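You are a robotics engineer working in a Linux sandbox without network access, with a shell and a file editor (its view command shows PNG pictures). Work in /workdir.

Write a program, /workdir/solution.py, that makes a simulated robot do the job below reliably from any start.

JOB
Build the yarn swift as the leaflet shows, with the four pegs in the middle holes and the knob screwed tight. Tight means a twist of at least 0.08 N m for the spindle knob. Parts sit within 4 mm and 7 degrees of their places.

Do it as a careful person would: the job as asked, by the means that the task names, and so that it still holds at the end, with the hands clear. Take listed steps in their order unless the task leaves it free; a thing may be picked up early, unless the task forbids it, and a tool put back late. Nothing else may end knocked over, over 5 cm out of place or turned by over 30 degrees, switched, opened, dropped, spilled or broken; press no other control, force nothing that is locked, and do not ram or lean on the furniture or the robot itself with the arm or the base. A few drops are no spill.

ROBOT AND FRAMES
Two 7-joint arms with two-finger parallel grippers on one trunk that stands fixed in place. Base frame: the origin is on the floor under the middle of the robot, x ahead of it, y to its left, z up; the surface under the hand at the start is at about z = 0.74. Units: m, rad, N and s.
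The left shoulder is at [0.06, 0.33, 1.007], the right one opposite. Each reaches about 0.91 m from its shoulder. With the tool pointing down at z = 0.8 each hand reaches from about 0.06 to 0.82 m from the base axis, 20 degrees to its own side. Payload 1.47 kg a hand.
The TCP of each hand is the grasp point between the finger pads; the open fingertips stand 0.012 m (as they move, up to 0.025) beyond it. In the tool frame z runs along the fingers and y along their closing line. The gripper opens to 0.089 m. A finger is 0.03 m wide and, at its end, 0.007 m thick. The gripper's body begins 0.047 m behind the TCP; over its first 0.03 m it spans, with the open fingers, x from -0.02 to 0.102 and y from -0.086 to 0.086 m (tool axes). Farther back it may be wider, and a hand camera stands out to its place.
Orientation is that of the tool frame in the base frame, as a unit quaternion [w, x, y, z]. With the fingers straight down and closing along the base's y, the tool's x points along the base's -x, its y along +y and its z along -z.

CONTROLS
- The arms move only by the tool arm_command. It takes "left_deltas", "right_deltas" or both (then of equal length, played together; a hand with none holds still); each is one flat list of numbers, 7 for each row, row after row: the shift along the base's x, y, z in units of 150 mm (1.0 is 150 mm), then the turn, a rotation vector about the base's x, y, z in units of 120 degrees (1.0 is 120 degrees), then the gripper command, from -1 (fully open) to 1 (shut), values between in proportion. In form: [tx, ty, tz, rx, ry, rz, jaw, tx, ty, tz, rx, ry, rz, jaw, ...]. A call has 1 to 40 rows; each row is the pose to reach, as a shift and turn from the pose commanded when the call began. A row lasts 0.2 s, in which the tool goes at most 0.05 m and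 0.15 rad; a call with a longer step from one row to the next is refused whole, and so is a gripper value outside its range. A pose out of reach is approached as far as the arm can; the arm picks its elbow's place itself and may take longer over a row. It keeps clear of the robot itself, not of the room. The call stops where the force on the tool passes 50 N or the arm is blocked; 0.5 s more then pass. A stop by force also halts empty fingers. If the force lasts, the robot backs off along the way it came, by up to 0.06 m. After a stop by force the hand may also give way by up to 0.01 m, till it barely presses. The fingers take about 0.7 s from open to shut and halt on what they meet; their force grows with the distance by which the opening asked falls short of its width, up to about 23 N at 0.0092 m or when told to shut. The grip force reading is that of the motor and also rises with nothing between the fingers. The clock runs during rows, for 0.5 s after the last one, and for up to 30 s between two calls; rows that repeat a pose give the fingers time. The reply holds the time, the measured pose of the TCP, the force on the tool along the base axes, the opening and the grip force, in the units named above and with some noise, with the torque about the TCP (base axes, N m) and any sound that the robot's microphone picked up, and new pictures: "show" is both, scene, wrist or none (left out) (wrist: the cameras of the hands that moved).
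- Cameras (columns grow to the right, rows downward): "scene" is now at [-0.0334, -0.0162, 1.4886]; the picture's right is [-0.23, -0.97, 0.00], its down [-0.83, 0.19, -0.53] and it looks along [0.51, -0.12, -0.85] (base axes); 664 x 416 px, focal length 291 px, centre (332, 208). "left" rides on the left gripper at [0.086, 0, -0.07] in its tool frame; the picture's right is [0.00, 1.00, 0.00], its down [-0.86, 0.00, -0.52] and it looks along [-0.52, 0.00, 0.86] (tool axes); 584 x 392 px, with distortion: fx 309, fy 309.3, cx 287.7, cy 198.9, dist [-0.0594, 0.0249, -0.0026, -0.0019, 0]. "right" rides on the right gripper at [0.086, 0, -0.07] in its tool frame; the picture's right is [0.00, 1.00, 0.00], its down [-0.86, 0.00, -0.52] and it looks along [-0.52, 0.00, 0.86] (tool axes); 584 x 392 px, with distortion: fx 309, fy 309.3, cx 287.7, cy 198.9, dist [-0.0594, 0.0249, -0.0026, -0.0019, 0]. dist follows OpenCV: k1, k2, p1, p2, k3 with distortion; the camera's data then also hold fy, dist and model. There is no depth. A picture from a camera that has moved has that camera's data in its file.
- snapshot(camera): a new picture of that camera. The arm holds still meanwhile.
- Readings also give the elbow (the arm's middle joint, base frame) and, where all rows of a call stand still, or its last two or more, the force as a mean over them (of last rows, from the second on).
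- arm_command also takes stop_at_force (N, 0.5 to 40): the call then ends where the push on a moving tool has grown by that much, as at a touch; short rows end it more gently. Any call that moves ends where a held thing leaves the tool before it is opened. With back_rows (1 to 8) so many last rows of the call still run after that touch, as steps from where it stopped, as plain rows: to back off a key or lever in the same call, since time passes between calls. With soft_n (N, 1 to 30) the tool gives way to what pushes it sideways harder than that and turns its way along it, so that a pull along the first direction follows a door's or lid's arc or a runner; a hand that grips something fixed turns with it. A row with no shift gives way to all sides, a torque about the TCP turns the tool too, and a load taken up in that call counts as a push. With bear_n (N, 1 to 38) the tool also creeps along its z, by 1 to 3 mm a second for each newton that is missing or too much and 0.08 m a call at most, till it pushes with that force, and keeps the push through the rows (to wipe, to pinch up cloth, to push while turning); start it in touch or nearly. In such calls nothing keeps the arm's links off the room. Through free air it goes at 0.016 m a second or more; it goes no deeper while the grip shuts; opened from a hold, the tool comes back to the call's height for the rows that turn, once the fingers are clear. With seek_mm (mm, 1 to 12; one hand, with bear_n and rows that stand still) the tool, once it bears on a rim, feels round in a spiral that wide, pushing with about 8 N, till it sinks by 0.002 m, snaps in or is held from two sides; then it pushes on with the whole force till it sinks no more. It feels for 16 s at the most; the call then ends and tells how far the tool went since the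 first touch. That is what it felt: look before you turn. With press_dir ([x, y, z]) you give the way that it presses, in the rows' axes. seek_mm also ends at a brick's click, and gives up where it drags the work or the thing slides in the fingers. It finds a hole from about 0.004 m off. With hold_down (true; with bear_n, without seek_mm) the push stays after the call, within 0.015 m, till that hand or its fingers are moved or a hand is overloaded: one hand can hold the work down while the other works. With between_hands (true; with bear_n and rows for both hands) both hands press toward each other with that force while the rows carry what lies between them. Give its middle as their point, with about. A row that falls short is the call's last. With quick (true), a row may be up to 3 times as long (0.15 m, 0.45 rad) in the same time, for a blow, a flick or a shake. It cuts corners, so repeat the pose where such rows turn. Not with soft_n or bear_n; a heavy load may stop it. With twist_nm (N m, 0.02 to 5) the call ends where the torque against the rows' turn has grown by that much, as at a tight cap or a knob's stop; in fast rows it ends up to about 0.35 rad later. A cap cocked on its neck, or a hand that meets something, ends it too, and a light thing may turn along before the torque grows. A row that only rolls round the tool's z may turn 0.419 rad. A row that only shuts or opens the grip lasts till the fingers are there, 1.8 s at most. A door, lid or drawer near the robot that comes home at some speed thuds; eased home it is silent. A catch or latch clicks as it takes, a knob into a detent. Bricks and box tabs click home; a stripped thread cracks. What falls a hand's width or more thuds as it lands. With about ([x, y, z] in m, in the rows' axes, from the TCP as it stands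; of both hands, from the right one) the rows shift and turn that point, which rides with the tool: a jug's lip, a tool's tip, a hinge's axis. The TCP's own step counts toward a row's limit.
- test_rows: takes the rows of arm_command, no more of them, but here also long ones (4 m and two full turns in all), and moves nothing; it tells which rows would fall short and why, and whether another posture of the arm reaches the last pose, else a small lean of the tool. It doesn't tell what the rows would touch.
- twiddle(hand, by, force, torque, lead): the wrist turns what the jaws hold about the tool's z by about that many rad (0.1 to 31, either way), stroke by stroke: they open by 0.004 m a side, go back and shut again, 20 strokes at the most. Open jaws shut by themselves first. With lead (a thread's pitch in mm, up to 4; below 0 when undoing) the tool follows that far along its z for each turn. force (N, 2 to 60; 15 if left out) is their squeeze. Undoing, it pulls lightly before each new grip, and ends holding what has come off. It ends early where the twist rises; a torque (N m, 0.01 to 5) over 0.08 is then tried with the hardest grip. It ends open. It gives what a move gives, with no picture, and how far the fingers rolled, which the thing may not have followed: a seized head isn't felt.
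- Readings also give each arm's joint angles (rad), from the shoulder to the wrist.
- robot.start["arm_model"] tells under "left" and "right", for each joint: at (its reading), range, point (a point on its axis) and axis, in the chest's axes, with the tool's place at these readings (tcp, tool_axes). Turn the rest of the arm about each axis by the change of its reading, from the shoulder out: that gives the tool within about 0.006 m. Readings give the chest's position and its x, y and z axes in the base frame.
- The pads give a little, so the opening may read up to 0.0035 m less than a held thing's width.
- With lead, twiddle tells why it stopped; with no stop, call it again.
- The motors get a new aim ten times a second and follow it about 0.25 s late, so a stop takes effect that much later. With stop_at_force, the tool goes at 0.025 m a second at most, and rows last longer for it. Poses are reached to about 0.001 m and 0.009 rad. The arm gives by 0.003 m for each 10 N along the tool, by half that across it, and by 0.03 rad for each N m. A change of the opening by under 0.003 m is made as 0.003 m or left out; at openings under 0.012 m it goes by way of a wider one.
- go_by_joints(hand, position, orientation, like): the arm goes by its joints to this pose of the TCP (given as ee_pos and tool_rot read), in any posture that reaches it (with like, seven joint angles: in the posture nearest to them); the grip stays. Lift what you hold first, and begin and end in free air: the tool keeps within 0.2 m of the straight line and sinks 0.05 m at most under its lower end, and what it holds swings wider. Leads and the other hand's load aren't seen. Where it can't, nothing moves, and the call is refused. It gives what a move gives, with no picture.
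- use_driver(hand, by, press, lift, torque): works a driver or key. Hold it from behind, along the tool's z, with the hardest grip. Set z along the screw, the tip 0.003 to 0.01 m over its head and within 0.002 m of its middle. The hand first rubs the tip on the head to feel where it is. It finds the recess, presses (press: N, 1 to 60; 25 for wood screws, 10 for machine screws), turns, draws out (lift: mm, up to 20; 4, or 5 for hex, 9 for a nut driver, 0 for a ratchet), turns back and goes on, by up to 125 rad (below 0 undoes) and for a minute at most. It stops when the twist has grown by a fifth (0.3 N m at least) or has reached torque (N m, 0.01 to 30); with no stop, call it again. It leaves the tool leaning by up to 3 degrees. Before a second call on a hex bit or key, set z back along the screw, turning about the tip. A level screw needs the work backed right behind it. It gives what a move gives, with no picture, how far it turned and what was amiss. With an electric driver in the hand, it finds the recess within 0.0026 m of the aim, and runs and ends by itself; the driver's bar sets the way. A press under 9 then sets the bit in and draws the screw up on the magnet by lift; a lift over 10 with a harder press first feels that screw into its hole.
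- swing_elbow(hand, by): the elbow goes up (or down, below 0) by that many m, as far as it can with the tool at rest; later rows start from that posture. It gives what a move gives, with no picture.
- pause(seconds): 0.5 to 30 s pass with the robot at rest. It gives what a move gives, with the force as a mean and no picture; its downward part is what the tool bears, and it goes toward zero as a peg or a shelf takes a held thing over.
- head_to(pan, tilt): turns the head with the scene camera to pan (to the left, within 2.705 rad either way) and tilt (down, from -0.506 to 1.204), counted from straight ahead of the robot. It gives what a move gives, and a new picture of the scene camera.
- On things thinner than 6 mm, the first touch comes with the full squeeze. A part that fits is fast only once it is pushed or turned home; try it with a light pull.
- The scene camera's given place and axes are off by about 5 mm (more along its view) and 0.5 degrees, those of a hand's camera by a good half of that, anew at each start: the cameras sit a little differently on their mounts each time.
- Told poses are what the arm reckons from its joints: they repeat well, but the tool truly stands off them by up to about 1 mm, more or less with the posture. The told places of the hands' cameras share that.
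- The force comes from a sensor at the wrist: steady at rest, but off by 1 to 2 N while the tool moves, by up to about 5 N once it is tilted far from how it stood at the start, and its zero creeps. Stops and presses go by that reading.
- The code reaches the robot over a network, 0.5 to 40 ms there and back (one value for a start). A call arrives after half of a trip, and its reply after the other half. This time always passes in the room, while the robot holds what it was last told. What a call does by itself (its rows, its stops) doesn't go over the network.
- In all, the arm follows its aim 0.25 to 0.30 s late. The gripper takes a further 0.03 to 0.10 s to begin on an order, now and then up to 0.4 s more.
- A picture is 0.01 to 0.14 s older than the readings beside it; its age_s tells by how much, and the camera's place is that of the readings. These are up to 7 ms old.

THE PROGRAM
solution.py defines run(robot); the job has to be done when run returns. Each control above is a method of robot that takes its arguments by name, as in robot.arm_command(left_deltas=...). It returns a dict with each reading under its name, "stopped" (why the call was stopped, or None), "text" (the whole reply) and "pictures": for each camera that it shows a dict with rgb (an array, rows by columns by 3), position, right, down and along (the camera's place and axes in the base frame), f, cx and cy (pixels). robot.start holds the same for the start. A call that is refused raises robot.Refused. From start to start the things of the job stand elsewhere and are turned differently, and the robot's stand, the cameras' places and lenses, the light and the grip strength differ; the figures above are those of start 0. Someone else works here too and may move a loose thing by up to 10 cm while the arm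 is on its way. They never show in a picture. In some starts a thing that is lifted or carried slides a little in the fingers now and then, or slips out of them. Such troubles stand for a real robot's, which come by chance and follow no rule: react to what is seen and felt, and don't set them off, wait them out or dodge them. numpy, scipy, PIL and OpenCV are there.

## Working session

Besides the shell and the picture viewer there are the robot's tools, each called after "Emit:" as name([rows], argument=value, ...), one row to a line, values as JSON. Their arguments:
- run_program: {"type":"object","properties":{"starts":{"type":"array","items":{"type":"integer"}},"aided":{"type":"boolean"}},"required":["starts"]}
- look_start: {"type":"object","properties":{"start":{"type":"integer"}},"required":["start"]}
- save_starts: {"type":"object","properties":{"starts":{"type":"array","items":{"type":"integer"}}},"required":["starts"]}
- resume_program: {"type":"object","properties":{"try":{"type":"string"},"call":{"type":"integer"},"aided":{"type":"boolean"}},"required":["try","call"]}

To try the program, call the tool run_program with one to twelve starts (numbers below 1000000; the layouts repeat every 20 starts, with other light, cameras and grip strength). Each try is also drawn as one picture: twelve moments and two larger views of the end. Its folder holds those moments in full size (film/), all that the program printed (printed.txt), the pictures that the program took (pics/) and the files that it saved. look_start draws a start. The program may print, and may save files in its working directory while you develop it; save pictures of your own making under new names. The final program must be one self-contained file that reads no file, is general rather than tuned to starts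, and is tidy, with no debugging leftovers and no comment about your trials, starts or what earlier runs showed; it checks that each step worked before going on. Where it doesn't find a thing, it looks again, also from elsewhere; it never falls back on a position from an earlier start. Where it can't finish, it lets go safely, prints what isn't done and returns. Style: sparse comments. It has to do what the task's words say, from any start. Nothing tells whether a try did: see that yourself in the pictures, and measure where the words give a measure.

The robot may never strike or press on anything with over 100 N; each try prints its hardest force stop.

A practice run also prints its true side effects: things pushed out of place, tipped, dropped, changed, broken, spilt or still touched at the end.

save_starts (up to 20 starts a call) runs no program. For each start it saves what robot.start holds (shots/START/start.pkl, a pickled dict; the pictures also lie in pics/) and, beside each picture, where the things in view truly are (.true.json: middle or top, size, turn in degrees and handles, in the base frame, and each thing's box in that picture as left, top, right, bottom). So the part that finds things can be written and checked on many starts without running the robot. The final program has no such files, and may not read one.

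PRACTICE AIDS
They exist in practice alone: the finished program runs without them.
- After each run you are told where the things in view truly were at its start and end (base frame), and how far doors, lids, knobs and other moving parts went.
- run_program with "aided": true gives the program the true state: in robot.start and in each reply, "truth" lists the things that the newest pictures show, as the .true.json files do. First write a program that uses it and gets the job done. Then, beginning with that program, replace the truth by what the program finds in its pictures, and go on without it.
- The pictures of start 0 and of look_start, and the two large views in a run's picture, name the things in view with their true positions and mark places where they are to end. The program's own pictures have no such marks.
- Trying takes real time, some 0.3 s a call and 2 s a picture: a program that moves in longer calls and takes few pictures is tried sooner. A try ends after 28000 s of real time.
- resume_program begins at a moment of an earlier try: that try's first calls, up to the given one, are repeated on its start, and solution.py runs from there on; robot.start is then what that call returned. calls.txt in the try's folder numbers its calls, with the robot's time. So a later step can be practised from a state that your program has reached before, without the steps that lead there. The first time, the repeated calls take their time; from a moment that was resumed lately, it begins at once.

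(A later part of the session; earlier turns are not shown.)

```bash
cd /workdir && cat src/d_*.py src/e_*.py src/f_*.py
```

```text
# ---------------------------------------------------------------- finding things by colour and outline

CELL = 0.0025
GRID_X, GRID_Y = np.meshgrid(np.arange(0.05, 1.05, CELL), np.arange(-0.85, 0.75, CELL), indexing='ij')
CORNER = np.array([GRID_X[0, 0], GRID_Y[0, 0]])
# colour, length, width (0 for a disc) and the height at which the outline is sought
LOOKS = {
    'spindle foot': ('dark', 0.22, 0.036, 0.010), 'cross foot': ('dark', 0.22, 0.036, 0.010),
    'lower arm': ('light', 0.32, 0.030, 0.009), 'upper arm': ('light', 0.32, 0.030, 0.009),
    'ring': ('teal', 0.046, 0, 0.010), 'knob': ('pink', 0.030, 0, 0.011),
    'holder': ('holder', 0.096, 0.096, 0.014), 'peg': ('dark', 0.086, 0.014, 0.008),
}


def cell_of(points):
    index = np.int32(((np.asarray(points)[..., :2] - CORNER) / CELL).round())
    return np.clip(index[..., 0], 0, GRID_X.shape[0] - 1), np.clip(index[..., 1], 0, GRID_X.shape[1] - 1)


def ramp(value, zero, one):
    return np.clip((value - zero) / (one - zero), 0, 1)


def colours(view):
    """How much each pixel looks like each material, judged against the table's green."""
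    if not hasattr(view, 'colours'):
        log = np.log(view.smooth + 8)
        red, blue, light = log[..., 0] - log[..., 1], log[..., 2] - log[..., 1], log.mean(2)
        green = (red < -0.02) & (red > -0.3) & (blue < -0.04) & (blue > -0.4) & (light > 3.9)
        if green.mean() > 0.01:
            red, blue = red - np.median(red[green]), blue - np.median(blue[green])
        glare = ramp(view.smooth[..., 1], 235, 252)
        table = ramp(np.hypot(red, blue), 0.13, 0.07) * (light > 3.3)
        small = [cv2.resize(np.float32(a), None, fx=0.125, fy=0.125, interpolation=cv2.INTER_AREA) for a in (table * light, table)]
        total, count = (cv2.GaussianBlur(a, (0, 0), 5) + 1e-3 * a.mean() + 1e-9 for a in small)
        light = light - cv2.resize(total / count, tuple(view.size))
        wood = ramp(red, 0.14, 0.26) * ramp(blue, 0.14, 0.06)
        pale = ramp(light - 1.2 * (blue + 0.17), -0.5, -0.15)
        view.colours = {'table': table, 'glare': glare, 'light': wood * pale, 'dark': wood * (1 - pale),
                        'holder': wood * (0.6 + 0.4 * pale) * ramp(blue, -0.03, -0.10),
                        'teal': ramp(red, -0.15, -0.32), 'pink': ramp(red, 0.2, 0.35) * ramp(blue, 0.10, 0.2)}
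    return view.colours


def from_above(view, images, z, window=np.s_[:, :]):
    """Picture-sized images, laid onto the level plane at z."""
    x, y = GRID_X[window], GRID_Y[window]
    pixels = np.float32(view.project(np.dstack([x, y, np.full(x.shape, z)])))
    return [cv2.remap(np.float32(image), pixels, None, cv2.INTER_LINEAR) for image in images]


def stencil(length, width, yaw):
    """Weights for the inside of an outline and for a band round it."""
    half = int((np.hypot(length, width) / 2 + 0.03) / CELL)
    x, y = np.mgrid[-half:half + 1, -half:half + 1] * CELL
    along = np.abs(x * np.cos(yaw) + y * np.sin(yaw)) - length / 2
    out = np.maximum(along, np.abs(y * np.cos(yaw) - x * np.sin(yaw)) - width / 2) if width else np.hypot(x, y) - length / 2
    weight = 1 + 2.0 * (along > -0.02) * (length > 2 * width > 0)
    inner, band = ramp(out, 0.002, -0.004) * weight, ramp(out, 0.002, 0.008) * (out < 0.018) * weight
    return np.float32(inner / inner.sum()), np.float32(band / band.sum())


def candidates(view, name, known=(), near=None, radius=0.18, z=TABLE, count=3):
    """Likely (score, pose) of a part lying at height z, best first; known bodies are left out of the picture."""
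    colour, length, width, height = LOOKS[name]
    window = np.s_[:, :]
    if near is not None:
        span = radius + length / 2 + 0.03
        (i0, i1), (j0, j1) = cell_of([near[:2] - span, near[:2] + span])
        window = np.s_[i0:i1 + 1, j0:j1 + 1]
    seen = ~view.silhouettes([*known, *view.fingers], 1)
    own, table = colours(view)[colour], colours(view)['table']
    inner, outer = from_above(view, [seen * (1.5 * own - 0.5), seen * (0.3 + 0.7 * table - 1.3 * own)], z + height, window)
    yaws = np.arange(0, np.pi / 2 if length == width else np.pi, 0.05 if length > 0.1 else 0.08) if width else [0.0]
    best, best_yaw = np.full(inner.shape, -9.0), np.zeros(inner.shape)
    for yaw in yaws:
        fill, band = (cv2.filter2D(image, -1, kernel, borderType=cv2.BORDER_CONSTANT)
                      for image, kernel in zip((inner, outer), stencil(length, width, yaw)))
        score = np.minimum(fill, (fill + band) / 2)
        best_yaw[score > best] = yaw
        best = np.maximum(best, score)
    x, y, found = GRID_X[window], GRID_Y[window], []
    if near is not None:
        best[np.hypot(x - near[0], y - near[1]) > radius] = -9
    for _ in range(count):
        at = np.unravel_index(best.argmax(), best.shape)
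        if best[at] < 0.3:
            break
        T = flat(x[at], y[at], z, best_yaw[at])
        found.append((float(best[at]), T))
        local = apply(inverse(T), np.dstack([x, y, 0 * x]))
        best[(np.abs(local[..., 0]) < length * 0.7) & (np.abs(local[..., 1]) < (width or length) * 0.8)] = -9
    return found


class Paint:
    """Where a picture shows a part's colour, apart from the other things."""

    def __init__(self, view, name, others):
        self.view, self.name, self.own = view, name, colours(view)[LOOKS[name][0]]
        alike = [other for other in others if LOOKS[other.name][0] == LOOKS[name][0]]
        self.open, self.unlike = (~view.silhouettes([*bodies, *view.fingers], 2) for bodies in (others, alike))

    def patches(self):
        """The pixels at the two ends of each patch."""
        ends = {}
        for mask in (self.open, self.unlike):
            mask = cv2.morphologyEx(np.uint8(mask & (self.own > 0.5)), cv2.MORPH_OPEN, np.ones((2, 2), np.uint8), anchor=(0, 0))
            _, labels, stats, _ = cv2.connectedComponentsWithStats(mask)
            for k in np.flatnonzero(stats[1:, cv2.CC_STAT_AREA] > 14 / (self.view.T[2, 3] - TABLE) ** 2) + 1:
                pixels = np.argwhere(labels == k)[:, ::-1]
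                middle = pixels.mean(0)
                axis = np.linalg.svd(pixels - middle, full_matrices=False)[2][0]
                along = (pixels - middle) @ axis
                ends[tuple(middle.round())] = middle + np.outer([along.min(), along.max()], axis)
        return list(ends.values())

    def likeness(self, T):
        """How well the colour fills the part's outline at a pose, and ends there."""
        inner, rim, outer = (self.view.silhouettes([part(self.name, T)], grow) for grow in (0, 2, 7))
        shown, band = inner & self.unlike & (self.open | (self.own > 0.5)), outer & ~rim & self.open
        return self.own[shown].sum() / (shown.sum() + 0.1 * inner.sum() + 1) - self.own[band].sum() / (band.sum() + 1)


def rests(view, name, ends):
    """Poses in which a fallen part would show as a patch with these ends, of which one may be hidden."""
    length = PEG_LENGTH if name == 'peg' else LOOKS[name][1]
    half = LOOKS[name][3] * UP
    for z in TABLE + half[2] + np.array([0.0, 0.02, 0.054]):
        if name in ('ring', 'knob'):
            spot = pose(view.sight(ends, z).mean(0) - half)
            yield from (spot, *(on_side(name, spot @ flat(0, 0, 0, a * np.pi / 8)) for a in range(16)))
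            continue
        for pixels, rise in product((ends, ends[::-1]), (0.0, 0.02, -0.02, 0.05, -0.05)):
            a, b = view.sight(pixels, np.array([z, z + rise]))
            along = unit(b - a)
            across = unit(np.cross(UP, along))
            spot = pose(a + along * length / 2, np.c_[along, across, np.cross(along, across)]) @ pose(-half)
            if b[2] > TABLE and name == 'peg':
                yield from (on_side(name, spot), on_side(name, spot @ flat(0, 0, 0, np.pi)), *[pose(a - half)] * (not rise))
            elif b[2] > TABLE:
                yield spot


def notch_shows(view, body):
    """How sharply the brightness changes along a bar's top, round the ends of its notch."""
    height = body.shape.boxes[0][1][2]
    x, y = np.meshgrid(np.arange(-0.036, 0.0361, 0.001), np.linspace(-0.010, 0.010, 9))
    pixels = np.float32(view.project(apply(body.T, np.dstack([x, y, np.full(x.shape, height)]))))
    light = np.log(cv2.remap(view.tones[..., 0].copy(), pixels, None, cv2.INTER_LINEAR) + 8).mean(0)
    return float(np.abs(light[4:] - light[:-4])[np.abs(x[0, 2:-2]) > 0.012].mean())


# ---------------------------------------------------------------- arms

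def finger_reach(opening):
    """How far the fingertips stand beyond the TCP."""
    return 0.025 - 0.013 * (opening / 0.089) ** 3


def fingers_at(opening):
    """The solids of the fingers, as they hide things from the hand's camera."""
    shape, half, tip = Shape(), opening / 2, finger_reach(opening)
    for s in (-1, 1):
        for x, inner, outer, z0, z1 in ((0.0165, 0.0, 0.008, tip - 0.045, tip),
                                        (0.0105, 0.0, 0.014, tip - 0.060, tip - 0.007),
                                        (0.0190, 0.002, 0.040, tip - 0.085, tip - 0.044)):
            y0, y1 = sorted((s * (half + inner), s * (half + outer)))
            shape.boxes.append((np.array([-x, y0, z0]), np.array([x, y1, z1])))
    return shape


def gripper_points(opening):
    """Points on the outside of the gripper, its camera and the wrist, in the tool frame."""
    half, tip = opening / 2, finger_reach(opening)
    side = [(half, tip), (half + 0.007, tip), (half + 0.013, tip - 0.008), (half + 0.014, -0.01),
            (half + 0.026, -0.025), (0.05 + half * 0.4, -0.035), (0.068 + half * 0.4, -0.047)]
    points = [(x, s * y, z) for y, z in side for s in (-1, 1) for x in (-0.015, -0.005, 0.005, 0.015)]
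    points += [(x, y, -0.047) for x in np.arange(-0.02, 0.021, 0.01) for y in np.arange(-0.04, 0.041, 0.01)]
    points += [(x, y, -0.047) for x in np.linspace(0.03, 0.102, 8) for y in (-0.02, -0.007, 0.007, 0.02)]
    points += [(0.108, y, z) for y in (-0.02, 0.02) for z in (-0.07, -0.1)]
    points += [(r * np.cos(a), r * np.sin(a), z) for r, z in ((0.04, -0.077), (0.052, -0.11), (0.06, -0.16), (0.07, -0.22))
               for a in np.arange(20) * np.pi / 10]
    return np.array(points)


class Hand:
    def __init__(self, robot, side):
        self.robot, self.side = robot, side
        self.sign = 1 if side == 'left' else -1
        self.model = {key: np.array(value) for key, value in robot.start['arm_model'][side].items()}
        self.chest = pose(robot.start['chest position'], np.array(robot.start['chest axes']).T)
        self.shoulder = apply(self.chest, self.model['point'][0])
        self.rest = downward(0.30, self.sign * 0.48, 1.03, np.pi)
        self.mount, self.view = Mount(), None
        # the held part, its pose in the tool frame, and its pose before the camera when it was last known to sit fast
        self.held = self.hold = self.taken = None
        self.missed = []
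        self.note(robot.start)
        self.jaw = float(np.clip(1 - 2 * self.opening / 0.0888, -1, 1))

    def note(self, reply):
        self.reply = reply
        w, x, y, z = reply[self.side + '_tool_rot']
        self.T = pose(reply[self.side + '_ee_pos'], Rotation.from_quat([x, y, z, w]).as_matrix())
        self.joints = np.array(reply[self.side + '_joint angles'])
        self.opening = reply[self.side + '_opening']
        self.force = np.array(reply.get(self.side + '_mean force', reply[self.side + '_contact_force']))
        if self.held:
            self.held.T = self.T @ self.hold
        return reply

    def forward(self, joints):
        """The tool's pose and its Jacobian at these joint angles."""
        T, axes, points = self.chest, [], []
        for angle, axis, point in zip(joints - self.model['at'], self.model['axis'], self.model['point']):
            axes.append(T[:3, :3] @ axis)
            points.append(apply(T, point))
            T = T @ pose(point, turn(axis * angle)) @ pose(-point)
        T = T @ pose(self.model['tcp'], self.model['tool_axes'].T)
        return T, np.hstack([np.cross(axes, T[:3, 3] - points), axes]).T

    def bearing(self, T):
        return np.arctan2(T[1, 3] - self.shoulder[1], T[0, 3] - self.shoulder[0])

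    def wrist(self, T):
        """The last joint's turn, about the vertical, with the elbow up."""
        return wrap(yaw_of(T) - self.bearing(T) - np.pi)

    def slack(self, T):
        """How far a pose lies inside the arm's reach, in m; below 0 it is out of reach."""
        flange = T[:3, 3] - 0.247 * T[:3, 2] - self.shoulder
        out = np.hypot(*flange[:2])
        span = np.hypot(out - 0.076 * abs(T[2, 2]), flange[2] - 0.076 * (T[:2, 2] @ flange[:2]) / out)
        wrist, across = 2.8 - 0.8 * lean_of(T) - abs(self.wrist(T)), 1.35 + self.sign * np.arctan2(flange[1], flange[0])
        missed = [np.linalg.norm((T - M)[:3] * [0.1, 0.1, 0.1, 1]) - 0.04 for M in self.missed]
        outward = T[:2, 2] @ flange[:2] / out
        return min(0.648 - span, out - 0.17, 0.2 * wrist, 0.4 * across, 0.2 * (0.5 - outward), *missed)

    def posture(self, T):
        """Joint angles for a pose with the elbow up, or None."""
        joints = np.array([-self.sign * self.bearing(T), 0, 0, 2.0, 0, 1.1, self.sign * self.wrist(T)])
        for _ in range(40):
            now, J = self.forward(joints)
            miss = np.r_[T[:3, 3] - now[:3, 3], turn_vector(T[:3, :3] @ now[:3, :3].T)]
            if np.abs(miss).max() < 3e-4:
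                low, high = self.model['range'].T
                return joints if ((joints > low + 0.05) & (joints < high - 0.05)).all() else None
            J[:, 2] = 0
            joints = joints + np.clip(J.T @ np.linalg.solve(J @ J.T + 1e-4 * np.eye(6), miss), -0.4, 0.4)
        return None

    def line(self, start, end, step):
        """Poses from start to end, turning the way that keeps the wrist off its stop."""
        swing = wrap(self.bearing(end) - self.bearing(start)) + self.wrist(end) - self.wrist(start)
        lean = turn_vector(start[:3, :3].T @ turn(-UP * swing) @ end[:3, :3])
        shift = end[:3, 3] - start[:3, 3]
        count = int(max(np.linalg.norm(shift) / step, (abs(swing) + np.linalg.norm(lean)) / 0.14)) + 1
        return [pose(start[:3, 3] + shift * t, turn(UP * swing * t) @ start[:3, :3] @ turn(lean * t))
                for t in np.arange(1, count + 1) / count]

    def play(self, shifts, turns, **options):
        """One call; tells whether it was stopped."""
        rows = np.c_[np.array(shifts) / 0.15, np.array(turns) / np.radians(120), np.full(len(turns), self.jaw)]
        return bool(self.note(self.robot.arm_command(**{self.side + '_deltas': rows.ravel().tolist()}, **options))['stopped'])

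    def follow(self, poses, **options):
        while poses:
            count = 1
            while count < min(len(poses), 40) and np.trace(poses[count][:3, :3] @ self.T[:3, :3].T) > -0.9:
                count += 1
            if self.play([T[:3, 3] - self.T[:3, 3] for T in poses[:count]],
                         [turn_vector(T[:3, :3] @ self.T[:3, :3].T) for T in poses[:count]], **options):
                return True
            poses = poses[count:]
        return False

    def roll(self, angle, step=0.145, **options):
        """Turns the tool on the spot, clockwise as seen from above."""
        count = int(np.ceil(angle / step - 1e-6))
        return self.play(np.zeros((count, 3)), np.outer(np.arange(1, count + 1) * angle / count, -UP), **options)

    def move(self, *targets, step=0.04, rest=1, **options):
        poses = [self.T]
        for target in targets:
            poses += self.line(poses[-1], target, step)
        return self.follow(poses[1:] + poses[-1:] * rest, **options)

    def circle(self, centre):
        """Spirals out and in with a light push, so that a load that rests on a rim finds its way in."""
        self.follow([shifted(centre, turn(UP * 8 * np.pi * t)[:, 0] * 0.0014 * np.sin(np.pi * t) - UP * (0.0005 + 0.0015 * t))
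                     for t in np.arange(1, 37) / 36], stop_at_force=8)

    def grip(self, opening):
        self.jaw = float(np.clip(1 - 2 * opening / 0.089, -1, 1))
        self.move(rest=2)

    def twist(self):
        """The torque on the resting tool about the vertical."""
        return np.mean([self.note(self.robot.pause(seconds=0.5))[self.side + '_ft_torque'][2] for _ in range(3)])

    def twisted(self):
        return max(abs(self.joints[2]), abs(self.joints[4])) > 0.6

    def look(self):
        picture = self.robot.snapshot(camera=self.side)['pictures'][self.side]
        self.view = View(picture, self.mount, [Body(fingers_at(self.opening), self.T)])
        return self.view

    def straighten(self, T):
        """Goes to a pose in free air, in the posture with the elbow up."""
        joints = self.posture(T)
        if joints is None:
            return
        x, y, z, w = Rotation.from_matrix(T[:3, :3]).as_quat().tolist()
        try:
            self.note(self.robot.go_by_joints(hand=self.side, position=T[:3, 3].tolist(), orientation=[w, x, y, z],
                                              like=joints.tolist()))
        except self.robot.Refused:
            self.note(self.robot.swing_elbow(hand=self.side, by=0.3))


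# ---------------------------------------------------------------- free space

def distance_map(mask):
    return cv2.distanceTransform(np.uint8(~mask), cv2.DIST_L2, 5) * CELL


def underside(body):
    """Points on a part's outside, in its own frame, for keeping it clear of things."""
    if body.shape.boxes:
        _, length, width, _ = LOOKS[body.name]
        return np.array([(x, y, 0) for x in np.linspace(-length / 2, length / 2, 29) for y in (-width / 2, 0, width / 2)])
    return np.vstack(body.shape.hulls() + [np.outer(np.linspace(0, body.shape.drums[-1][1], 8), UP)])


class Room:
    """The table's top, the leaning leaflets and the other things on it, as the head camera shows them."""
    CLUTTER_HEIGHT, LEAFLET_SLOPE = 0.04, np.radians(58)

    def __init__(self, view, known):
        shown = colours(view)
        green, glare, parts = (a > 0.5 for a in from_above(
            view, [shown['table'], shown['glare'], view.silhouettes(known, 3)], TABLE))
        opened = cv2.morphologyEx(np.uint8(green | parts), cv2.MORPH_OPEN, np.ones((5, 5), np.uint8))
        _, labels, stats, _ = cv2.connectedComponentsWithStats(opened)
        main = (labels == 1 + stats[1:, cv2.CC_STAT_AREA].argmax()) & green
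        corners = cv2.boxPoints(cv2.minAreaRect(cv2.findNonZero(np.uint8(main))))
        top = cv2.fillConvexPoly(np.zeros(green.shape, np.uint8), np.int32(corners.round()), 1) > 0
        self.to_edge = distance_map(~top)
        other = (self.to_edge > 0.012) & ~green & ~parts
        large = cv2.morphologyEx(np.uint8(other), cv2.MORPH_OPEN, np.ones((17, 41), np.uint8))
        _, labels = cv2.connectedComponents(large)
        rear = GRID_X[top].max() - 0.05
        leaflets = np.isin(labels, labels[(large > 0) & (GRID_X > rear)])
        front = np.where(leaflets, GRID_X, rear + 0.15).min(0)
        self.leaflet_front = cv2.erode(front[None], np.ones((1, 21), np.uint8))[0]
        clutter = np.uint8(other & ~glare & (GRID_X < self.leaflet_front))
        solid = cv2.morphologyEx(clutter, cv2.MORPH_OPEN, np.ones((3, 3), np.uint8))
        self.to_clutter = distance_map(np.where(distance_map(parts) < 0.02, solid, clutter) > 0)

    def is_table(self, place):
        i, j = cell_of(place)
        return self.to_edge[i, j] > 0.008 and place[0] < self.leaflet_front[j] + 0.01

    def is_taken(self, place):
        return self.to_clutter[cell_of(place)] < 0.006

    def tour(self):
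        """Places from which hand cameras see the whole table."""
        x = GRID_X[self.to_edge > 0].min()
        return [np.array([x + ahead, y, TABLE]) for y, ahead in ((0.3, 0.1), (0.3, 0.28), (0.05, 0.28), (0.05, 0.1),
                                                                  (-0.2, 0.1), (-0.2, 0.3), (-0.42, 0.3), (-0.42, 0.1))]

    def gap_map(self, bodies, height=0.0):
        """A map of the distance from the nearest thing that reaches up to a height."""
        mask = np.zeros(GRID_X.shape, np.uint8)
        for hull in (apply(body.T, hull) for body in bodies for hull in body.shape.hulls()):
            if hull[:, 2].max() > TABLE + height:
                cv2.fillConvexPoly(mask, cv2.convexHull(np.stack(cell_of(hull)[::-1], 1)), 1)
        return np.minimum(distance_map(mask > 0), self.gaps(np.dstack([GRID_X, GRID_Y, np.full(mask.shape, TABLE + height)]), []))

    def gaps(self, points, bodies):
        """Each point's distance from the nearest thing; all things count as reaching down to the table."""
        i, j = cell_of(points)
        height = points[..., 2] - TABLE
        gap = np.hypot(self.to_clutter[i, j], np.maximum(height - self.CLUTTER_HEIGHT, 0))
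        slope = self.LEAFLET_SLOPE
        leaflet = (self.leaflet_front[j] - points[..., 0]) * np.sin(slope) + height * np.cos(slope)
        gap = np.minimum(gap, np.maximum(leaflet, height - 0.27))
        for body in bodies:
            local = apply(inverse(body.T), points)
            if body.T[2, 2] < 0.9:
                hull = np.vstack(body.shape.hulls())
                low, high = hull.min(0), hull.max(0)
                out = np.maximum(np.maximum(low - local, local - high), 0)
                gap = np.minimum(gap, np.linalg.norm(out, axis=-1))
                continue
            for low, high in body.shape.boxes:
                out = np.maximum(local - high, [1, 1, 0] * (low - local) - UP)
                gap = np.minimum(gap, np.linalg.norm(np.maximum(out, 0), axis=-1) + np.minimum(out.max(-1), 0))
            if body.shape.drums:
                out = np.hypot(local[..., 0], local[..., 1]) - max(r for _, _, r in body.shape.drums)
                over = local[..., 2] - body.shape.drums[-1][1]
                gap = np.minimum(gap, np.hypot(np.maximum(out, 0), np.maximum(over, 0)) + np.minimum(np.maximum(out, over), 0))
        return gap
```

```bash
cd /workdir && cat src/g_*.py
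```

```text
# ---------------------------------------------------------------- what is where

# height of the underside above the table, and turn from the spindle foot
SEATS = {'spindle foot': (0.0, 0.0), 'cross foot': (0.0, np.pi / 2), 'ring': (0.018, 0.0),
         'lower arm': (0.038, 0.0), 'upper arm': (0.038, np.pi / 2), 'knob': (0.055, 0.0)}
FEET, ARMS = ('spindle foot', 'cross foot'), ('lower arm', 'upper arm')
BARS = FEET + ARMS
# how far a fit may shift and turn things
LYING = (0.004, 0.004, 0.001, 0.003, 0.003, 0.03)
LEANING = (0.004, 0.004, 0.0015, 0.015, 0.015, 0.03)
SEATED = (0.002, 0.002, 0.003, 0.02, 0.02, 0.03)
UNSURE = (0.006, 0.006, 0.006, 0.01, 0.01, 0.01)
FALLEN = (0.01, 0.01, 0.01, 0.15, 0.15, 0.15)
SPINNING = (0.0004, 0.0004, 0.0002, 0.001, 0.001, 0.05)
LAP_PLAY = (0.0002, 0.0002, 0.0001, 0.001, 0.001, 0.012)
FINE, WIDE = (9, 6, 4, 2.5, 2, 2), (14, 9, 6, 4, 2.5, 2, 2)


def log(*words):
    pass


def seat_on(foot, name):
    height, turned = SEATS[name]
    return foot @ flat(0, 0, height, turned)


def peg_seats(lower, upper):
    return [arm @ pose([s * MIDDLE_HOLE, 0, ARM[2] - TENON]) for arm in (lower, upper) for s in (-1, 1)]


def rack_seats(holder):
    return [holder @ pose([x * HOLDER_PITCH, y * HOLDER_PITCH, HOLDER[2] - TENON]) for x in (-0.5, 0.5) for y in (-0.5, 0.5)]


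def at_seat(body, seat):
    """The knob counts while it is still high on its thread."""
    miss = inverse(seat) @ body.T
    log('seated', body.name, miss[:3, 3] * 1000, np.degrees(lean_of(miss)), np.degrees(wrap(yaw_of(miss), np.pi)))
    askew = miss[2, 2] < np.cos(0.09) or body.name in BARS and abs(wrap(yaw_of(miss), np.pi)) > 0.09
    return np.hypot(*miss[:2, 3]) < 0.003 and -0.004 < miss[2, 3] < 0.003 + THREAD * (body.name == 'knob') and not askew


def nearest_turn(T, like, period):
    """T, turned about its own z by whole periods to come nearest to another pose."""
    miss = yaw_of(like) - yaw_of(T)
    return T @ flat(0, 0, 0, miss - wrap(miss, period))


def settle(bodies):
    """Sets bodies whose first about rests on the bare table exactly so; tells whether it does."""
    lead = bodies[0]
    T = on_table(lead.T)
    if lead.T[2, 2] < -0.85:
        T = upturned(lead.name, T)
    elif not lead.upright:
        T = on_side(lead.name, flat(*lead.middle[:2], TABLE, np.arctan2(lead.T[1, 2], lead.T[0, 2])))
    resting = np.linalg.norm(T[:3, 2] - lead.T[:3, 2]) < (0.06 if lead.name in ROUND else 0.03) and abs(T[2, 3] - lead.T[2, 3]) < 0.004
    if resting:
        carry(bodies, T @ inverse(lead.T))
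    return resting


class Scene:
    """The parts and their poses, kept up to date from pictures."""

    def __init__(self):
        self.parts = {name: part(name, flat(0.45, 0, TABLE)) for name in (*SEATS, 'holder')}
        self.pegs = [part('peg', T) for T in rack_seats(self.parts['holder'].T)]
        self.racked, self.built = list(self.pegs), []
        self.lost = [*self.parts.values(), *self.pegs]
        self.room = None

    def bodies(self, *without):
        return [body for body in [*self.parts.values(), *self.pegs] if body not in without and body not in self.lost]

    def company(self, body):
        """The bodies that go where this one goes."""
        if body in self.built:
            return list(self.built)
        if body in self.racked or body.name == 'holder':
            return [self.parts['holder'], *self.racked]
        return [body]

    def is_loose(self, body):
        return body not in [*self.built, *self.racked, self.parts['holder']]

    def lose(self, body):
        self.lost += [other for other in self.company(body) if other not in self.lost]

    def put(self, body, T):
        bodies = self.company(body)
        carry(bodies, T @ inverse(body.T))
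        self.lost = [other for other in self.lost if other not in bodies]

    def seat(self, name):
        T = seat_on(self.parts['spindle foot'].T, name)
        if name == 'upper arm':
            T = flat(*T[:3, 3], yaw_of(self.parts['lower arm'].T) + np.pi / 2)
        return T

    def holes(self):
        return peg_seats(*(self.parts[name].T for name in ARMS))

    def vacant(self):
        return [k for k, T in enumerate(self.holes()) if all(apart(T, peg.T) > 0.01 for peg in self.pegs if peg in self.built)]

    def seats(self, body):
        """Where a loose part can go in the swift as it now stands."""
        names = [*SEATS, 'peg']
        earlier = names[:names.index(body.name)] if body.name in names else []
        if not earlier or any(self.parts[name] not in self.built for name in earlier):
            return []
        return [self.holes()[k] for k in self.vacant()] if body.name == 'peg' else [self.seat(body.name)]

    def rack_room(self, body):
        """Where a peg that was taken from the holder may have dropped back into it."""
        seats = rack_seats(self.parts['holder'].T) if body.name == 'peg' else []
        return [T for T in seats if all(apart(T, peg.T) > 0.01 for peg in self.racked)]

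    def survey(self, view):
        """First guesses for all parts from a picture of the head camera."""
        for notched, plain in (FEET, ARMS):
            pair = [part(plain, T) for score, T in candidates(view, plain, count=2) if score > 0.7]
            for body in pair:
                fit([view], [Group([body], LYING)], reaches=(3, 2, 2))
            pair.sort(key=lambda body: -notch_shows(view, body))
            names = (plain,) if len(pair) == 1 and notch_shows(view, pair[0]) < 0.02 else (notched, plain)
            for name, body in zip(names, pair):
                self.put(self.parts[name], on_table(body.T))
        for name, least in (('holder', 0.5), ('ring', 0.6), ('knob', 0.6)):
            for score, T in candidates(view, name, self.bodies(), count=1):
                if score > least:
                    self.put(self.parts[name], T)

    def track(self, view, bodies, spread=LYING, starts=None, reaches=FINE, least=0.65, frame=None, joints=()):
        """Fits bodies that move as one, but for their joints; they keep their poses unless the picture bears a fit out."""
        before = [body.T for body in bodies]
        others, best = self.bodies(*bodies), (0.0, before)
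        spread = spread if view.mount.sure else np.maximum(spread, UNSURE)
        for start in [before[0]] if starts is None else starts:
            for body, T in zip(bodies, before):
                body.T = start @ inverse(before[0]) @ T
            fit([view], [Group(bodies, spread, frame), *(Group(*joint) for joint in joints)], others, reaches)
            best = max(best, (agreement(view, bodies, others), [body.T for body in bodies]), key=lambda pair: pair[0])
            if best[0] > 0.92 and bodies[0].name not in ROUND:
                break
        log('track', view, bodies, others, best)
        for body, T in zip(bodies, best[1] if best[0] >= least else before):
            body.T = T
        return best[0] if best[0] >= least else 0.0

    def guesses(self, view, body, near, z=TABLE, period=np.pi):
        """Spots where the picture shows the part's colour and outline, and no other known part is."""
        others = self.bodies(*self.company(body))
        found = candidates(view, body.name, (), near, 0.2, z) if body.upright and body.name != 'peg' else []
        spots = [nearest_turn(T, body.T, np.pi / 2 if body.name == 'holder' else period) for _, T in found
                 if not any(np.linalg.norm(T[:3, 3] - other.T[:3, 3]) < 0.015 for other in others)]
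        return [T @ pose([along, 0, 0]) for along in ((0, 0.012, -0.012) if body.name in BARS else (0,)) for T in spots]

    def spot(self, view, body, near=None):
        """Finds a part in a picture: where it was, else by its colour and outline nearby. Tells how well it fits."""
        if body in self.built:
            return self.spot_swift(view, near)
        bodies = self.company(body)
        lead, spread = bodies[0], LYING if settle(bodies) else LEANING
        if lead.name == 'peg':
            score = self.track(view, bodies, spread, [lead.T @ pose(UP * z) for z in (0, 0.003, -0.003, 0.006, -0.006)], (6, 3, 2, 2), 0.55)
        else:
            score = self.track(view, bodies, spread, least=0.75)
        if not score:
            score = self.track(view, bodies, spread, [lead.T] + self.guesses(view, lead, lead.middle if near is None else near), WIDE)
        if score:
            self.put(lead, lead.T if view.mount.sure else on_table(lead.T))
        return score

    def leads(self, paint):
        """Patches of a part's colour on the table, with their places; those on other things come last."""
        found = [(ends, paint.view.sight(ends, TABLE + 0.01).mean(0)) for ends in paint.patches()]
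        found = [(ends, place) for ends, place in found if self.room.is_table(place)]
        return sorted(found, key=lambda lead: self.room.is_taken(lead[1]))

    def seek(self, views, body, near):
        """Finds a lost part, which may also be at a seat, lie on its side, or lean on other things."""
        if not self.is_loose(body) or not views[-1].mount.sure:
            return self.spot(views[-1], body, near)
        others, best = self.bodies(body), (0.0, body.T)
        homes = [(seat, self.built) for seat in self.seats(body)] + [(seat, self.racked) for seat in self.rack_room(body)]
        paints = [Paint(view, body.name, others) for view in views]
        starts = [shifted(body.T, (views[0].T[:3, 3] - body.middle) * k) for k in (0, 0.04, -0.04, 0.08, -0.08)]
        starts += [seat for seat, _ in homes]
        for k, (ends, _) in enumerate(self.leads(paints[-1])[:6]):
            ranked = sorted(rests(views[-1], body.name, ends), key=lambda T: -sum(paint.likeness(T) for paint in paints))
            starts += ranked[:8 if k < 2 else 4]
        for body.T in starts:
            fit(views, [Group([body], FALLEN)], others, WIDE)
            edges = np.mean([agreement(view, [body], others) for view in views])
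            colour = min(paint.likeness(body.T) for paint in paints)
            log('rest', edges, colour, body.T[:3, 3] * 1000, body.T[:3, 2])
            if min(edges, colour) > 0.5 and -0.015 < apply(body.T, underside(body))[:, 2].min() - TABLE < 0.075:
                best = max(best, (edges + colour - 0.5 * self.room.is_taken(body.middle), body.T), key=lambda pair: pair[0])
        score, body.T = best
        log('sought', len(views), score, body.T[:3, 3] * 1000, body.T[:3, 2])
        if score:
            settle([body])
            self.put(body, body.T)
            for seat, company in homes if len(views) > 1 else ():
                if at_seat(body, seat):
                    company.append(body)
        return score

    def joints(self, bodies):
        """What can turn within the swift: each bar a little in its lap joint, and the arms on the spindle."""
        pegs = [body for body in bodies if body.name == 'peg']
        bars = [[bar] + [peg for peg in pegs if bar.name in ARMS and abs(apply(inverse(bar.T), peg.T[:3, 3])[1]) < 0.02]
                for bar in bodies if bar.name in BARS]
        top = [body for body in bodies if body.name in ARMS] + pegs
        return [(bar, LAP_PLAY) for bar in bars] + [(top, SPINNING)] * (0 < len(top) < len(bodies))

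    def spot_swift(self, view, near=None):
        """Finds what is built; its arms may have turned on the feet."""
        settle(self.built)
        top = [body for body in self.built if body.name in (*ARMS, 'peg')]
        base = [body for body in self.built if body not in top]
        if not self.track(view, self.built, least=0.75, joints=self.joints(self.built)):
            seen, rest = (top, base) if top else (base, [])
            lead, before, joints = seen[0], seen[0].T, self.joints(seen)
            starts = [before @ flat(0, 0, 0, a) for a in (0, -0.08, 0.08, -0.16, 0.16, -0.27, -0.4, -0.55, 0.3, 0.5)]
            found = self.track(view, seen, starts=starts, reaches=WIDE, least=0.65, joints=joints)
            if not found:
                period = np.pi / sum(body.name in BARS for body in seen)
                starts = self.guesses(view, lead, before[:3, 3] if near is None else near, before[2, 3], period)
                found = self.track(view, seen, starts=[before] + starts, reaches=WIDE, least=0.6, joints=joints)
            if not found:
                return False
            if rest:
                carry(rest, pose(lead.T[:3, 3] - before[:3, 3]))
                turned = yaw_of(lead.T) - yaw_of(before)
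                starts = [rest[0].T @ flat(0, 0, 0, a) for a in (turned, 0, turned / 2, turned - 0.12, turned + 0.12)]
                carry(rest, starts[0] @ inverse(rest[0].T))
                self.lost = [body for body in self.lost if body not in self.built]
                self.track(view, rest, SPINNING, starts, least=0.55, joints=self.joints(rest))
        self.put(self.built[0], self.built[0].T)
        return True

    def glance(self, view, *without):
        """Brings the loose parts that a picture shows up to date; a lying peg that doesn't show has rolled off."""
        for body in self.bodies(*self.built, *self.racked, *without):
            if view.inside(view.project(body.middle), 30) and not self.spot(view, body) and body.name == 'peg':
                if Paint(view, 'peg', self.bodies(body)).open[tuple(np.int32(view.project(body.middle))[::-1])]:
                    self.lose(body)

    def spot_load(self, view, hand):
        """Fits the held part, which may have slid down and swung between the pads."""
        body = hand.held
        pads = downward(*apply(hand.T, [0, 0, finger_reach(hand.opening) - 0.008]), yaw_of(hand.T))
        before = body.T = view.told @ hand.taken
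        score = self.track(view, [body], (0.0007, 0.001, 0.0005, 0.012, 0.008, 0.008), least=0.45, frame=pads)
        shifted_by = np.linalg.norm(((body.T - before)[:3, 3] @ pads[:3, :3])[::2])
        if score < 0.72 or shifted_by > 0.0012:
            # a peg held from above hangs straight, and its dark top shows too little to tell a swing from a slide
            hanging = body.name == 'peg' and hand.hold[2, 2] < -0.87
            swings, play = ((0,), 0.004) if hanging else ((0, 0.1, -0.1, 0.22, -0.22), 0.06)
            starts = [pads @ pose([0, 0, z], turn([0, swing, 0])) @ inverse(pads) @ before for swing in swings for z in (0, 0.004, 0.008)]
            least = max(score - 0.03 if shifted_by > 0.0012 else score + 0.1, 0.6)
            slid = self.track(view, [body], (0.0004, 0.001, 0.003, 0.012, play, 0.008), starts, WIDE, least, pads)
            if slid:
                score, hand.taken = slid, inverse(view.told) @ body.T
        hand.hold = inverse(hand.T) @ body.T
        log('hold', body.name, score, hand.hold[:3, 3] * 1000, np.degrees(turn_vector((inverse(before) @ body.T)[:3, :3])), shifted_by * 1000)
        return score

    def seated(self, view, body, seat):
        """Whether the picture shows the part at its seat."""
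        return self.track(view, [body], SEATED, least=0.55) and at_seat(body, seat)
```

```bash
cd /workdir && cat src/h_*.py
```

```text
# ---------------------------------------------------------------- planning

# width between the fingers, and how high on the part the fingertips are set
GRIPS = {'spindle foot': (0.036, 0.003), 'cross foot': (0.036, 0.003), 'lower arm': (0.030, 0.003),
         'upper arm': (0.030, 0.003), 'ring': (0.046, 0.004), 'knob': (0.030, 0.005), 'peg': (0.015, 0.058)}
# for a part on its side: cost, place along it, and tilt of the tool
LYING_GRIPS = {'ring': ((0, 0, 0), (0, 0, 1.0)), 'knob': ((0, 0, 0), (0, 0, 1.0)),
               'peg': ((0, 0.005, 0), (0, 0.017, 1.0), (0.3, 0.017, 0.85), (0.3, 0.033, 0), (0.5, -0.018, 0))}
JAW_PLAY = 0.014
Plan = namedtuple('Plan', 'cost hand hold grasp goal place')


def holds(body):
    """Ways to hold a part as it now rests: (cost, the part's pose in the tool frame)."""
    name = body.name
    width, height = GRIPS[name]

    def tool(x, z, yaw=0.0, tilt=0.0):
        return downward(x, 0, z, yaw) @ pose([0, 0, 0], turn([0, tilt, 0])) @ pose([0, 0, -finger_reach(width)])

    if name in BARS:
        return [(cost + 0.5 * (side < 0), inverse(tool(side * x * np.cos(yaw), height, yaw)))
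                for x, cost in ((0.039, 0.0), (0.062, 0.8), (0.09, 1.5)) for side in (1, -1) for yaw in (0, np.pi)]
    if body.upright:
        return [(lean * 2, inverse(tool(0, height, tilt=-lean))) for lean in ((0.0, 0.25, 0.5) if name == 'peg' else (0.0,))]
    lifts = (0.0, 0.0025) if body.middle[2] > TABLE + ROUND[name][1] + 0.003 else (0.0,)
    return [(cost + 600 * lift, inverse(tool(x, 0.003 + lift + 0.015 * np.sin(tilt), yaw, tilt)) @ on_side(name, np.eye(4)))
            for cost, x, tilt in LYING_GRIPS[name] for yaw in (0, np.pi) for lift in lifts]


def spins(T, name):
    """The poses that are the same as T for this part; of one that leans or lies, only those that keep the jaws level."""
    count = 2 if name in BARS else 24
    if name in ROUND and lean_of(T) > 0.1:
        T, count = T @ flat(0, 0, 0, np.arctan2(-T[2, 1], -T[2, 0])), 1 + (abs(T[2, 2]) > 0.85)
    return [T @ flat(0, 0, 0, 2 * np.pi * k / count) for k in range(count)]


def least_along(field, x, y, yaw, half):
    """The least value of a map along each of many lines."""
    t = np.linspace(-half, half, 15)[:, None]
    return field[cell_of(np.dstack([x + t * np.cos(yaw), y + t * np.sin(yaw)]))].min(0)


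class Planner:
    def __init__(self, scene, hands):
        self.scene, self.hands = scene, hands

    def gap(self, hand, poses, opening):
        """The least distance of the gripper and its load from everything, over these poses."""
        points = gripper_points(opening)
        if hand.held:
            points = np.vstack([points, apply(hand.hold, underside(hand.held))])
        points = np.vstack([apply(T, points) for T in poses])
        return min(self.scene.room.gaps(points, self.scene.bodies(hand.held)).min(), points[:, 2].min() - TABLE)

    def route(self, hand, target):
        """The clearance and the corners of the best way; loads are carried low, empty hands go high."""
        lowest = min(hand.T[2, 3], target[2, 3], 1.1)
        leaning = max(lean_of(hand.T), lean_of(target)) > 0.35
        ways = [(z, back, plumb) for back in (0.0, 0.1, 0.2) for plumb in {False, leaning} for z in np.arange(lowest, 1.11, 0.015)]
        if not hand.held and apart(hand.T, target) > 0.03:
            ways.sort(key=lambda way: max(TABLE + 0.17 - way[0], 0))
        routes = []
        for z, back, plumb in ways:
            stops = [at_height(T, max(z, T[2, 3])) for T in (hand.T, target)]
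            if back or plumb:
                via = [downward(*T[:3, 3], yaw_of(T)) if plumb else T for T in stops]
                stops[1:1] = [shifted(T, [np.clip(0.3 - T[0, 3], -back, 0), 0, 0]) for T in via]
            poses = stops[:1] + [T for a, b in zip(stops, stops[1:]) for T in hand.line(a, b, 0.012)]
            slack = min(hand.slack(T) for T in poses) - min(0, hand.slack(hand.T), hand.slack(target))
            routes.append((min(self.gap(hand, poses, hand.opening), 0.025 + 3 * slack), stops))
            if routes[-1][0] >= 0.02:
                break
        return max(routes, key=lambda route: route[0])

    def viewpoint(self, hands, place, yaw=None, height=0.19):
        """A hand, and a pose from which its camera sees a place well."""
        options = []
        for hand, turned, lean, ahead, higher in product(hands, np.arange(16) * np.pi / 8 + (yaw or 0), (0.0, 0.3),
                                                         (0.0, 0.04, -0.04, -0.1), (0.0, 0.035)):
            T = downward(*place[:2], TABLE + height + higher, turned) @ pose([0, 0, 0], turn([0, lean, 0])) @ pose([ahead, 0, 0])
            wish = abs(hand.wrist(T)) * 0.02 if yaw is None else abs(wrap(turned - yaw)) * 0.2
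            cost = wish + lean + abs(ahead) + 3 * higher - 10 * min(hand.slack(T), 0.02) + 0.1 * apart(T, hand.T)
            options.append((cost, hand, T))
        for _, hand, T in sorted(options, key=lambda option: option[0]):
            if hand.slack(T) > 0 and self.gap(hand, [T], 0.089) > 0.025:
                return hand, T
        return None

    def rate(self, hand, poses, body):
        """The cost of each tool pose for holding a part."""
        outline = gripper_points(GRIPS[body.name][0] + JAW_PLAY)
        points = np.array([apply(T, outline) for T in poses])
        gaps = self.scene.room.gaps(points, self.scene.bodies(body)).min(1)
        slack = np.array([min(hand.slack(T), hand.slack(shifted(T, UP * 0.09))) for T in poses])
        cost = (30 * np.maximum(0.02 - gaps, 0) + 150 * np.maximum(0.008 - gaps, 0) + 12 * np.maximum(0.05 - slack, 0)
                + 0.03 * np.abs([hand.wrist(T) for T in poses]))
        return np.where((gaps > 0.002) & (slack > 0) & (points[..., 2].min(1) > TABLE), cost, np.inf)

    def is_free(self, body, goal, support):
        return self.scene.room.gaps(apply(goal, underside(body)), self.scene.bodies(body, *support)).min() > 0.004

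    def grasps(self, body):
        """The ways to take a part up, as (cost, hand, the tool's pose, hold); none if something lies over it."""
        points, sky = apply(body.T, underside(body)), body.middle + 10 * UP
        for other in self.scene.bodies(*self.scene.company(body)):
            back = inverse(other.T)
            if other.middle[2] > body.middle[2] and other.shape.hides(apply(back, points), apply(back, sky), -0.002).any():
                return []
        starts, found = [body.T] if body.name in BARS else spins(body.T, body.name), []
        for hand, (cost, hold) in product(self.hands, holds(body)):
            costs = cost + self.rate(hand, [T @ inverse(hold) for T in starts], body)
            found.append((costs.min(), hand, starts[costs.argmin()] @ inverse(hold), hold))
        return sorted((grasp for grasp in found if np.isfinite(grasp[0])), key=lambda grasp: grasp[0])

    def transfer(self, body, goals, support=()):
        """The best plan for taking a part to one of the goals, or None."""
        free = [(k, T) for k, goal in enumerate(goals) if self.is_free(body, goal, support) for T in spins(goal, body.name)]
        best = None
        for cost, hand, grasp, hold in self.grasps(body) if free else ():
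            if best and cost >= best.cost:
                break
            costs = cost + self.rate(hand, [T @ inverse(hold) for _, T in free], body)
            if costs.min() < (best.cost if best else np.inf):
                k, place = free[costs.argmin()]
                best = Plan(costs.min(), hand, inverse(grasp) @ body.T, grasp, k, place @ inverse(grasp @ hold) @ body.T)
        return best

    def goals(self, body):
        """Where a loose part has to go next; a ring or knob that has fallen over is first stood up."""
        return self.scene.seats(body) if body.upright or body.name == 'peg' else self.clearings(body, 10)

    def cost(self, body, goals, support=()):
        plan = self.transfer(body, goals, support)
        return plan.cost if plan else 20

    def rehearse(self, site, aside):
        """Goes through the whole job in thought; gives its cost, and the moves that come before the building."""
        scene, foot = self.scene, self.scene.parts['spindle foot']
        before = [(body, body.T) for body in scene.bodies()]
        total, moves, placed = 0.0, [], [foot]
        for body in aside:
            plan = self.transfer(body, self.clearings(body, 3, site))
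            total += plan.cost if plan else np.inf
            if plan:
                body.T = plan.place
                moves.append((body, plan.place))
        if site is not foot.T:
            total += self.cost(foot, [site])
            foot.T = site
            moves.append((foot, site))
        steps = [(scene.parts[name], seat_on(site, name)) for name in list(SEATS)[1:]]
        for body, goal in steps + list(zip(scene.pegs, peg_seats(*(seat_on(site, name) for name in ARMS)))):
            total += self.cost(body, [goal], placed)
            body.T = goal
            placed.append(body)
        for body, T in before:
            body.T = T
        return total, moves

    def sites(self):
        """Places to build at, as (cost for being cramped, pose of the spindle foot, loose parts to set aside first)."""
        scene, room = self.scene, self.scene.room
        foot, loose = scene.parts['spindle foot'], [scene.parts[name] for name in list(SEATS)[1:]]
        x, y, yaw = (np.r_[now, a.ravel()] for now, a in zip((*foot.T[:2, 3], yaw_of(foot.T)), np.meshgrid(
            np.arange(0.25, 0.68, 0.01), np.arange(-0.3, 0.35, 0.01), np.arange(0, np.pi, np.pi / 18))))

        def along(field, half, turns):
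            return np.min([np.ones(len(x))] + [least_along(field, x, y, yaw + a, half) for a in turns], 0)

        # a loose part is in the way only of the bars that are laid before it
        feet_gaps, arm_gaps = {}, {}
        for body in loose:
            field, earlier = room.gap_map([body]), list(SEATS)[:list(SEATS).index(body.name)]
            feet_gaps[body] = along(field, 0.1, [SEATS[name][1] for name in FEET if name in earlier])
            arm_gaps[body] = along(field, 0.15, [SEATS[name][1] for name in ARMS if name in earlier])
        fixed = scene.bodies(foot, *loose)
        low, tall, both = np.minimum(room.gap_map(fixed), room.to_edge), room.gap_map(fixed, 0.038), (0, np.pi / 2)
        feet_gaps[foot], arm_gaps[foot] = along(low, 0.1, both), along(tall, 0.15, both)
        creep = along(tall, 0.15, [a - b for a in both for b in (0.2, 0.4)]) - 0.018
        sweep = tall[cell_of(np.stack([x, y], 1))] - 0.16
        reach = [np.hypot(x - hand.shoulder[0], y - hand.shoulder[1]) for hand in self.hands]
        basic = (25 * np.maximum(0.025 - creep, 0) + 5 * np.maximum(0.02 - sweep, 0) + 10 * np.maximum(reach[0] - 0.58, 0)
                 + 10 * np.maximum(reach[1] - 0.52, 0) + 0.3 * np.hypot(x - x[0], y - y[0]) + 0.7 * (np.arange(len(x)) > 0))
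        sites = []
        for aside in (choice for count in range(4) for choice in combinations(loose, count)):
            feet, arms = (np.min([gaps[body] for body in gaps if body not in aside], 0) - 0.02 for gaps in (feet_gaps, arm_gaps))
            cost = basic + 40 * np.maximum(0.035 - feet, 0) + 25 * np.maximum(0.04 - arms, 0) + sum(0.8 + 0.5 * (body.name in BARS) for body in aside)
            cost[np.minimum(feet, arms) < 0.008] = np.inf
            for _ in range(5):
                k = cost.argmin()
                sites.append((cost[k], flat(x[k], y[k], TABLE, yaw[k]) if k else foot.T, aside))
                cost[(np.hypot(x - x[k], y - y[k]) < 0.025) & (np.abs(wrap(yaw - yaw[k], np.pi)) < 0.3)] = np.inf
        return sorted((site for site in sites if np.isfinite(site[0])), key=lambda site: site[0])

    def preparations(self):
        """The moves, as (part, pose), that leave the spindle foot at a good place with room round it."""
        options = [(np.inf, [])]
        for count, (cost, site, aside) in enumerate(self.sites()[:30]):
            best = cheapest(options)[0]
            if cost + 1.5 > best or count > 7 and best < 20:
                break
            total, moves = self.rehearse(site, aside)
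            options.append((cost + total, moves))
            log('site', site[:2, 3] * 1000, np.degrees(yaw_of(site)), [b.name for b in aside], len(moves), cost, cost + total)
        return cheapest(options)[1]

    def clearings(self, body, count, site=None, lying=False):
        """Poses at so many spots on the open table, near to the part and out of the way of a swift at the site."""
        scene = self.scene
        site = scene.parts['spindle foot'].T if site is None else site
        x, y, yaw = (a.ravel() for a in np.meshgrid(np.arange(0.2, 0.7, 0.02), np.arange(-0.4, 0.5, 0.02), np.arange(0, np.pi, np.pi / 12)))
        swift = [] if body.name == 'spindle foot' else [part(name, seat_on(site, name)) for name in ARMS]
        field = np.minimum(scene.room.gap_map(scene.bodies(body) + swift), scene.room.to_edge + 0.02)
        if body.name == 'peg':
            field = np.minimum(field, np.hypot(GRID_X - site[0, 3], GRID_Y - site[1, 3]) - 0.16)
        _, length, width, _ = LOOKS[body.name]
        gap = least_along(field, x, y, yaw, (length - width) / 2 * (body.name in BARS)) - GRIPS[body.name][0] / 2
        cost = (30 * np.maximum((0.045 if body.upright else 0.09) - gap, 0)
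                + np.hypot(x - body.T[0, 3], y - body.T[1, 3]) + np.hypot(x - site[0, 3], y - site[1, 3]))
        cost[(gap < 0.01) | (least_along(scene.room.to_edge, x, y, yaw, length / 2) < (0.06 if lying else 0.01))] = np.inf
        spots = []
        while len(spots) < count and np.isfinite(cost[k := cost.argmin()]):
            spots.append(flat(x[k], y[k], TABLE, yaw[k]))
            cost[np.hypot(x - x[k], y - y[k]) < 0.04] = np.inf
        return [on_side(body.name, spot @ flat(0, 0, 0, a * np.pi / 4)) for spot in spots for a in range(8)] if lying else spots

    def unloading(self, hand):
        """Where the hand, pointing down, can put its load on the table, or None."""
        body, options = hand.held, [(np.inf, None)]
        outline = np.vstack([gripper_points(hand.opening), apply(hand.hold, underside(body))])
        middle = apply(inverse(hand.T), body.middle)
        for spot, yaw in product(self.clearings(body, 12), np.arange(8) * np.pi / 4):
            T = spot @ downward(0, 0, outline[:, 2].max() + 0.001, yaw) @ pose([-middle[0], -middle[1], 0])
            if self.is_free(body, T @ hand.hold, ()):
                options.append((self.rate(hand, [T], body)[0] + apart(T, hand.T) + 0.5 * abs(np.sin(yaw)), T @ hand.hold))
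        return cheapest(options)[1]

    def handle(self, moved, motion):
        """The best (cost, hand, bar, hold) for moving bodies of the swift by one of their bars."""
        ways = [(cost, hand, bar, hold) for hand in self.hands for bar in moved if bar.name in BARS for cost, hold in holds(bar)]
        costs = 0
        for step in (motion, inverse(motion)):
            costs += np.array([0.2 * cost + self.rate(hand, [bar.T @ inverse(hold)], bar)[0] for cost, hand, bar, hold in ways])
            carry(moved, step)
        return costs.min(), *ways[costs.argmin()][1:]

    def slides(self, body):
        """Shifts of the swift that take it away from a part and meet nothing else."""
        scene, room = self.scene, self.scene.room
        bars = [apply(bar.T, underside(bar)) for bar in scene.built if bar.name in BARS]
        own, others = apply(body.T, underside(body)), scene.bodies(body, *scene.built)
        near, now = room.gaps(own, scene.built).min(), room.gaps(np.vstack(bars), others).min()
        for length, angle in product((0.025, 0.05, 0.08), np.arange(12) * np.pi / 6) if near < 0.06 else ():
            shifts = np.outer([0.25, 0.5, 0.75, 1], turn(UP * angle)[:, 0] * length)[:, None]
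            if (room.gaps(own - shifts, scene.built).min() > min(near - 0.002, 0.005)
                    and room.gaps(np.vstack(bars) + shifts, others).min() > min(now - 0.001, 0.008)
                    and room.to_edge[cell_of(np.vstack(bars[:2]) + shifts)].min() > 0.005):
                yield shifts[-1, 0]

    def hindrance(self, body):
        """The cost of taking a part to its goal: over 20 if it can only be taken up, and 40 if not even that."""
        plan = self.transfer(body, self.goals(body), self.scene.built)
        return plan.cost if plan else min([40] + [20 + grasp[0] for grasp in self.grasps(body)])

    def way_clearing(self, body):
        """What to move where so that a part can be taken to its goal: itself, another loose part, or the swift."""
        scene, options = self.scene, [(self.hindrance(body) - 1, None, None)]
        moves = [(other, T) for other in filter(scene.is_loose, scene.bodies())
                 for T in self.clearings(other, 6 if other is body else 3, lying=not other.upright)]
        moves += [(scene.built[0], shifted(scene.built[0].T, shift)) for shift in self.slides(body)]
        for other, T in moves:
            before = other.T
            if other in scene.built:
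                first = 1 + 10 * apart(T, before) + self.handle(scene.built, T @ inverse(before))[0]
            else:
                first = self.cost(other, [T])
            if first < min(cheapest(options)[0], 20):
                scene.put(other, T)
                options.append((first + self.hindrance(body), other, T))
                scene.put(other, before)
        return cheapest(options)[1:]
```

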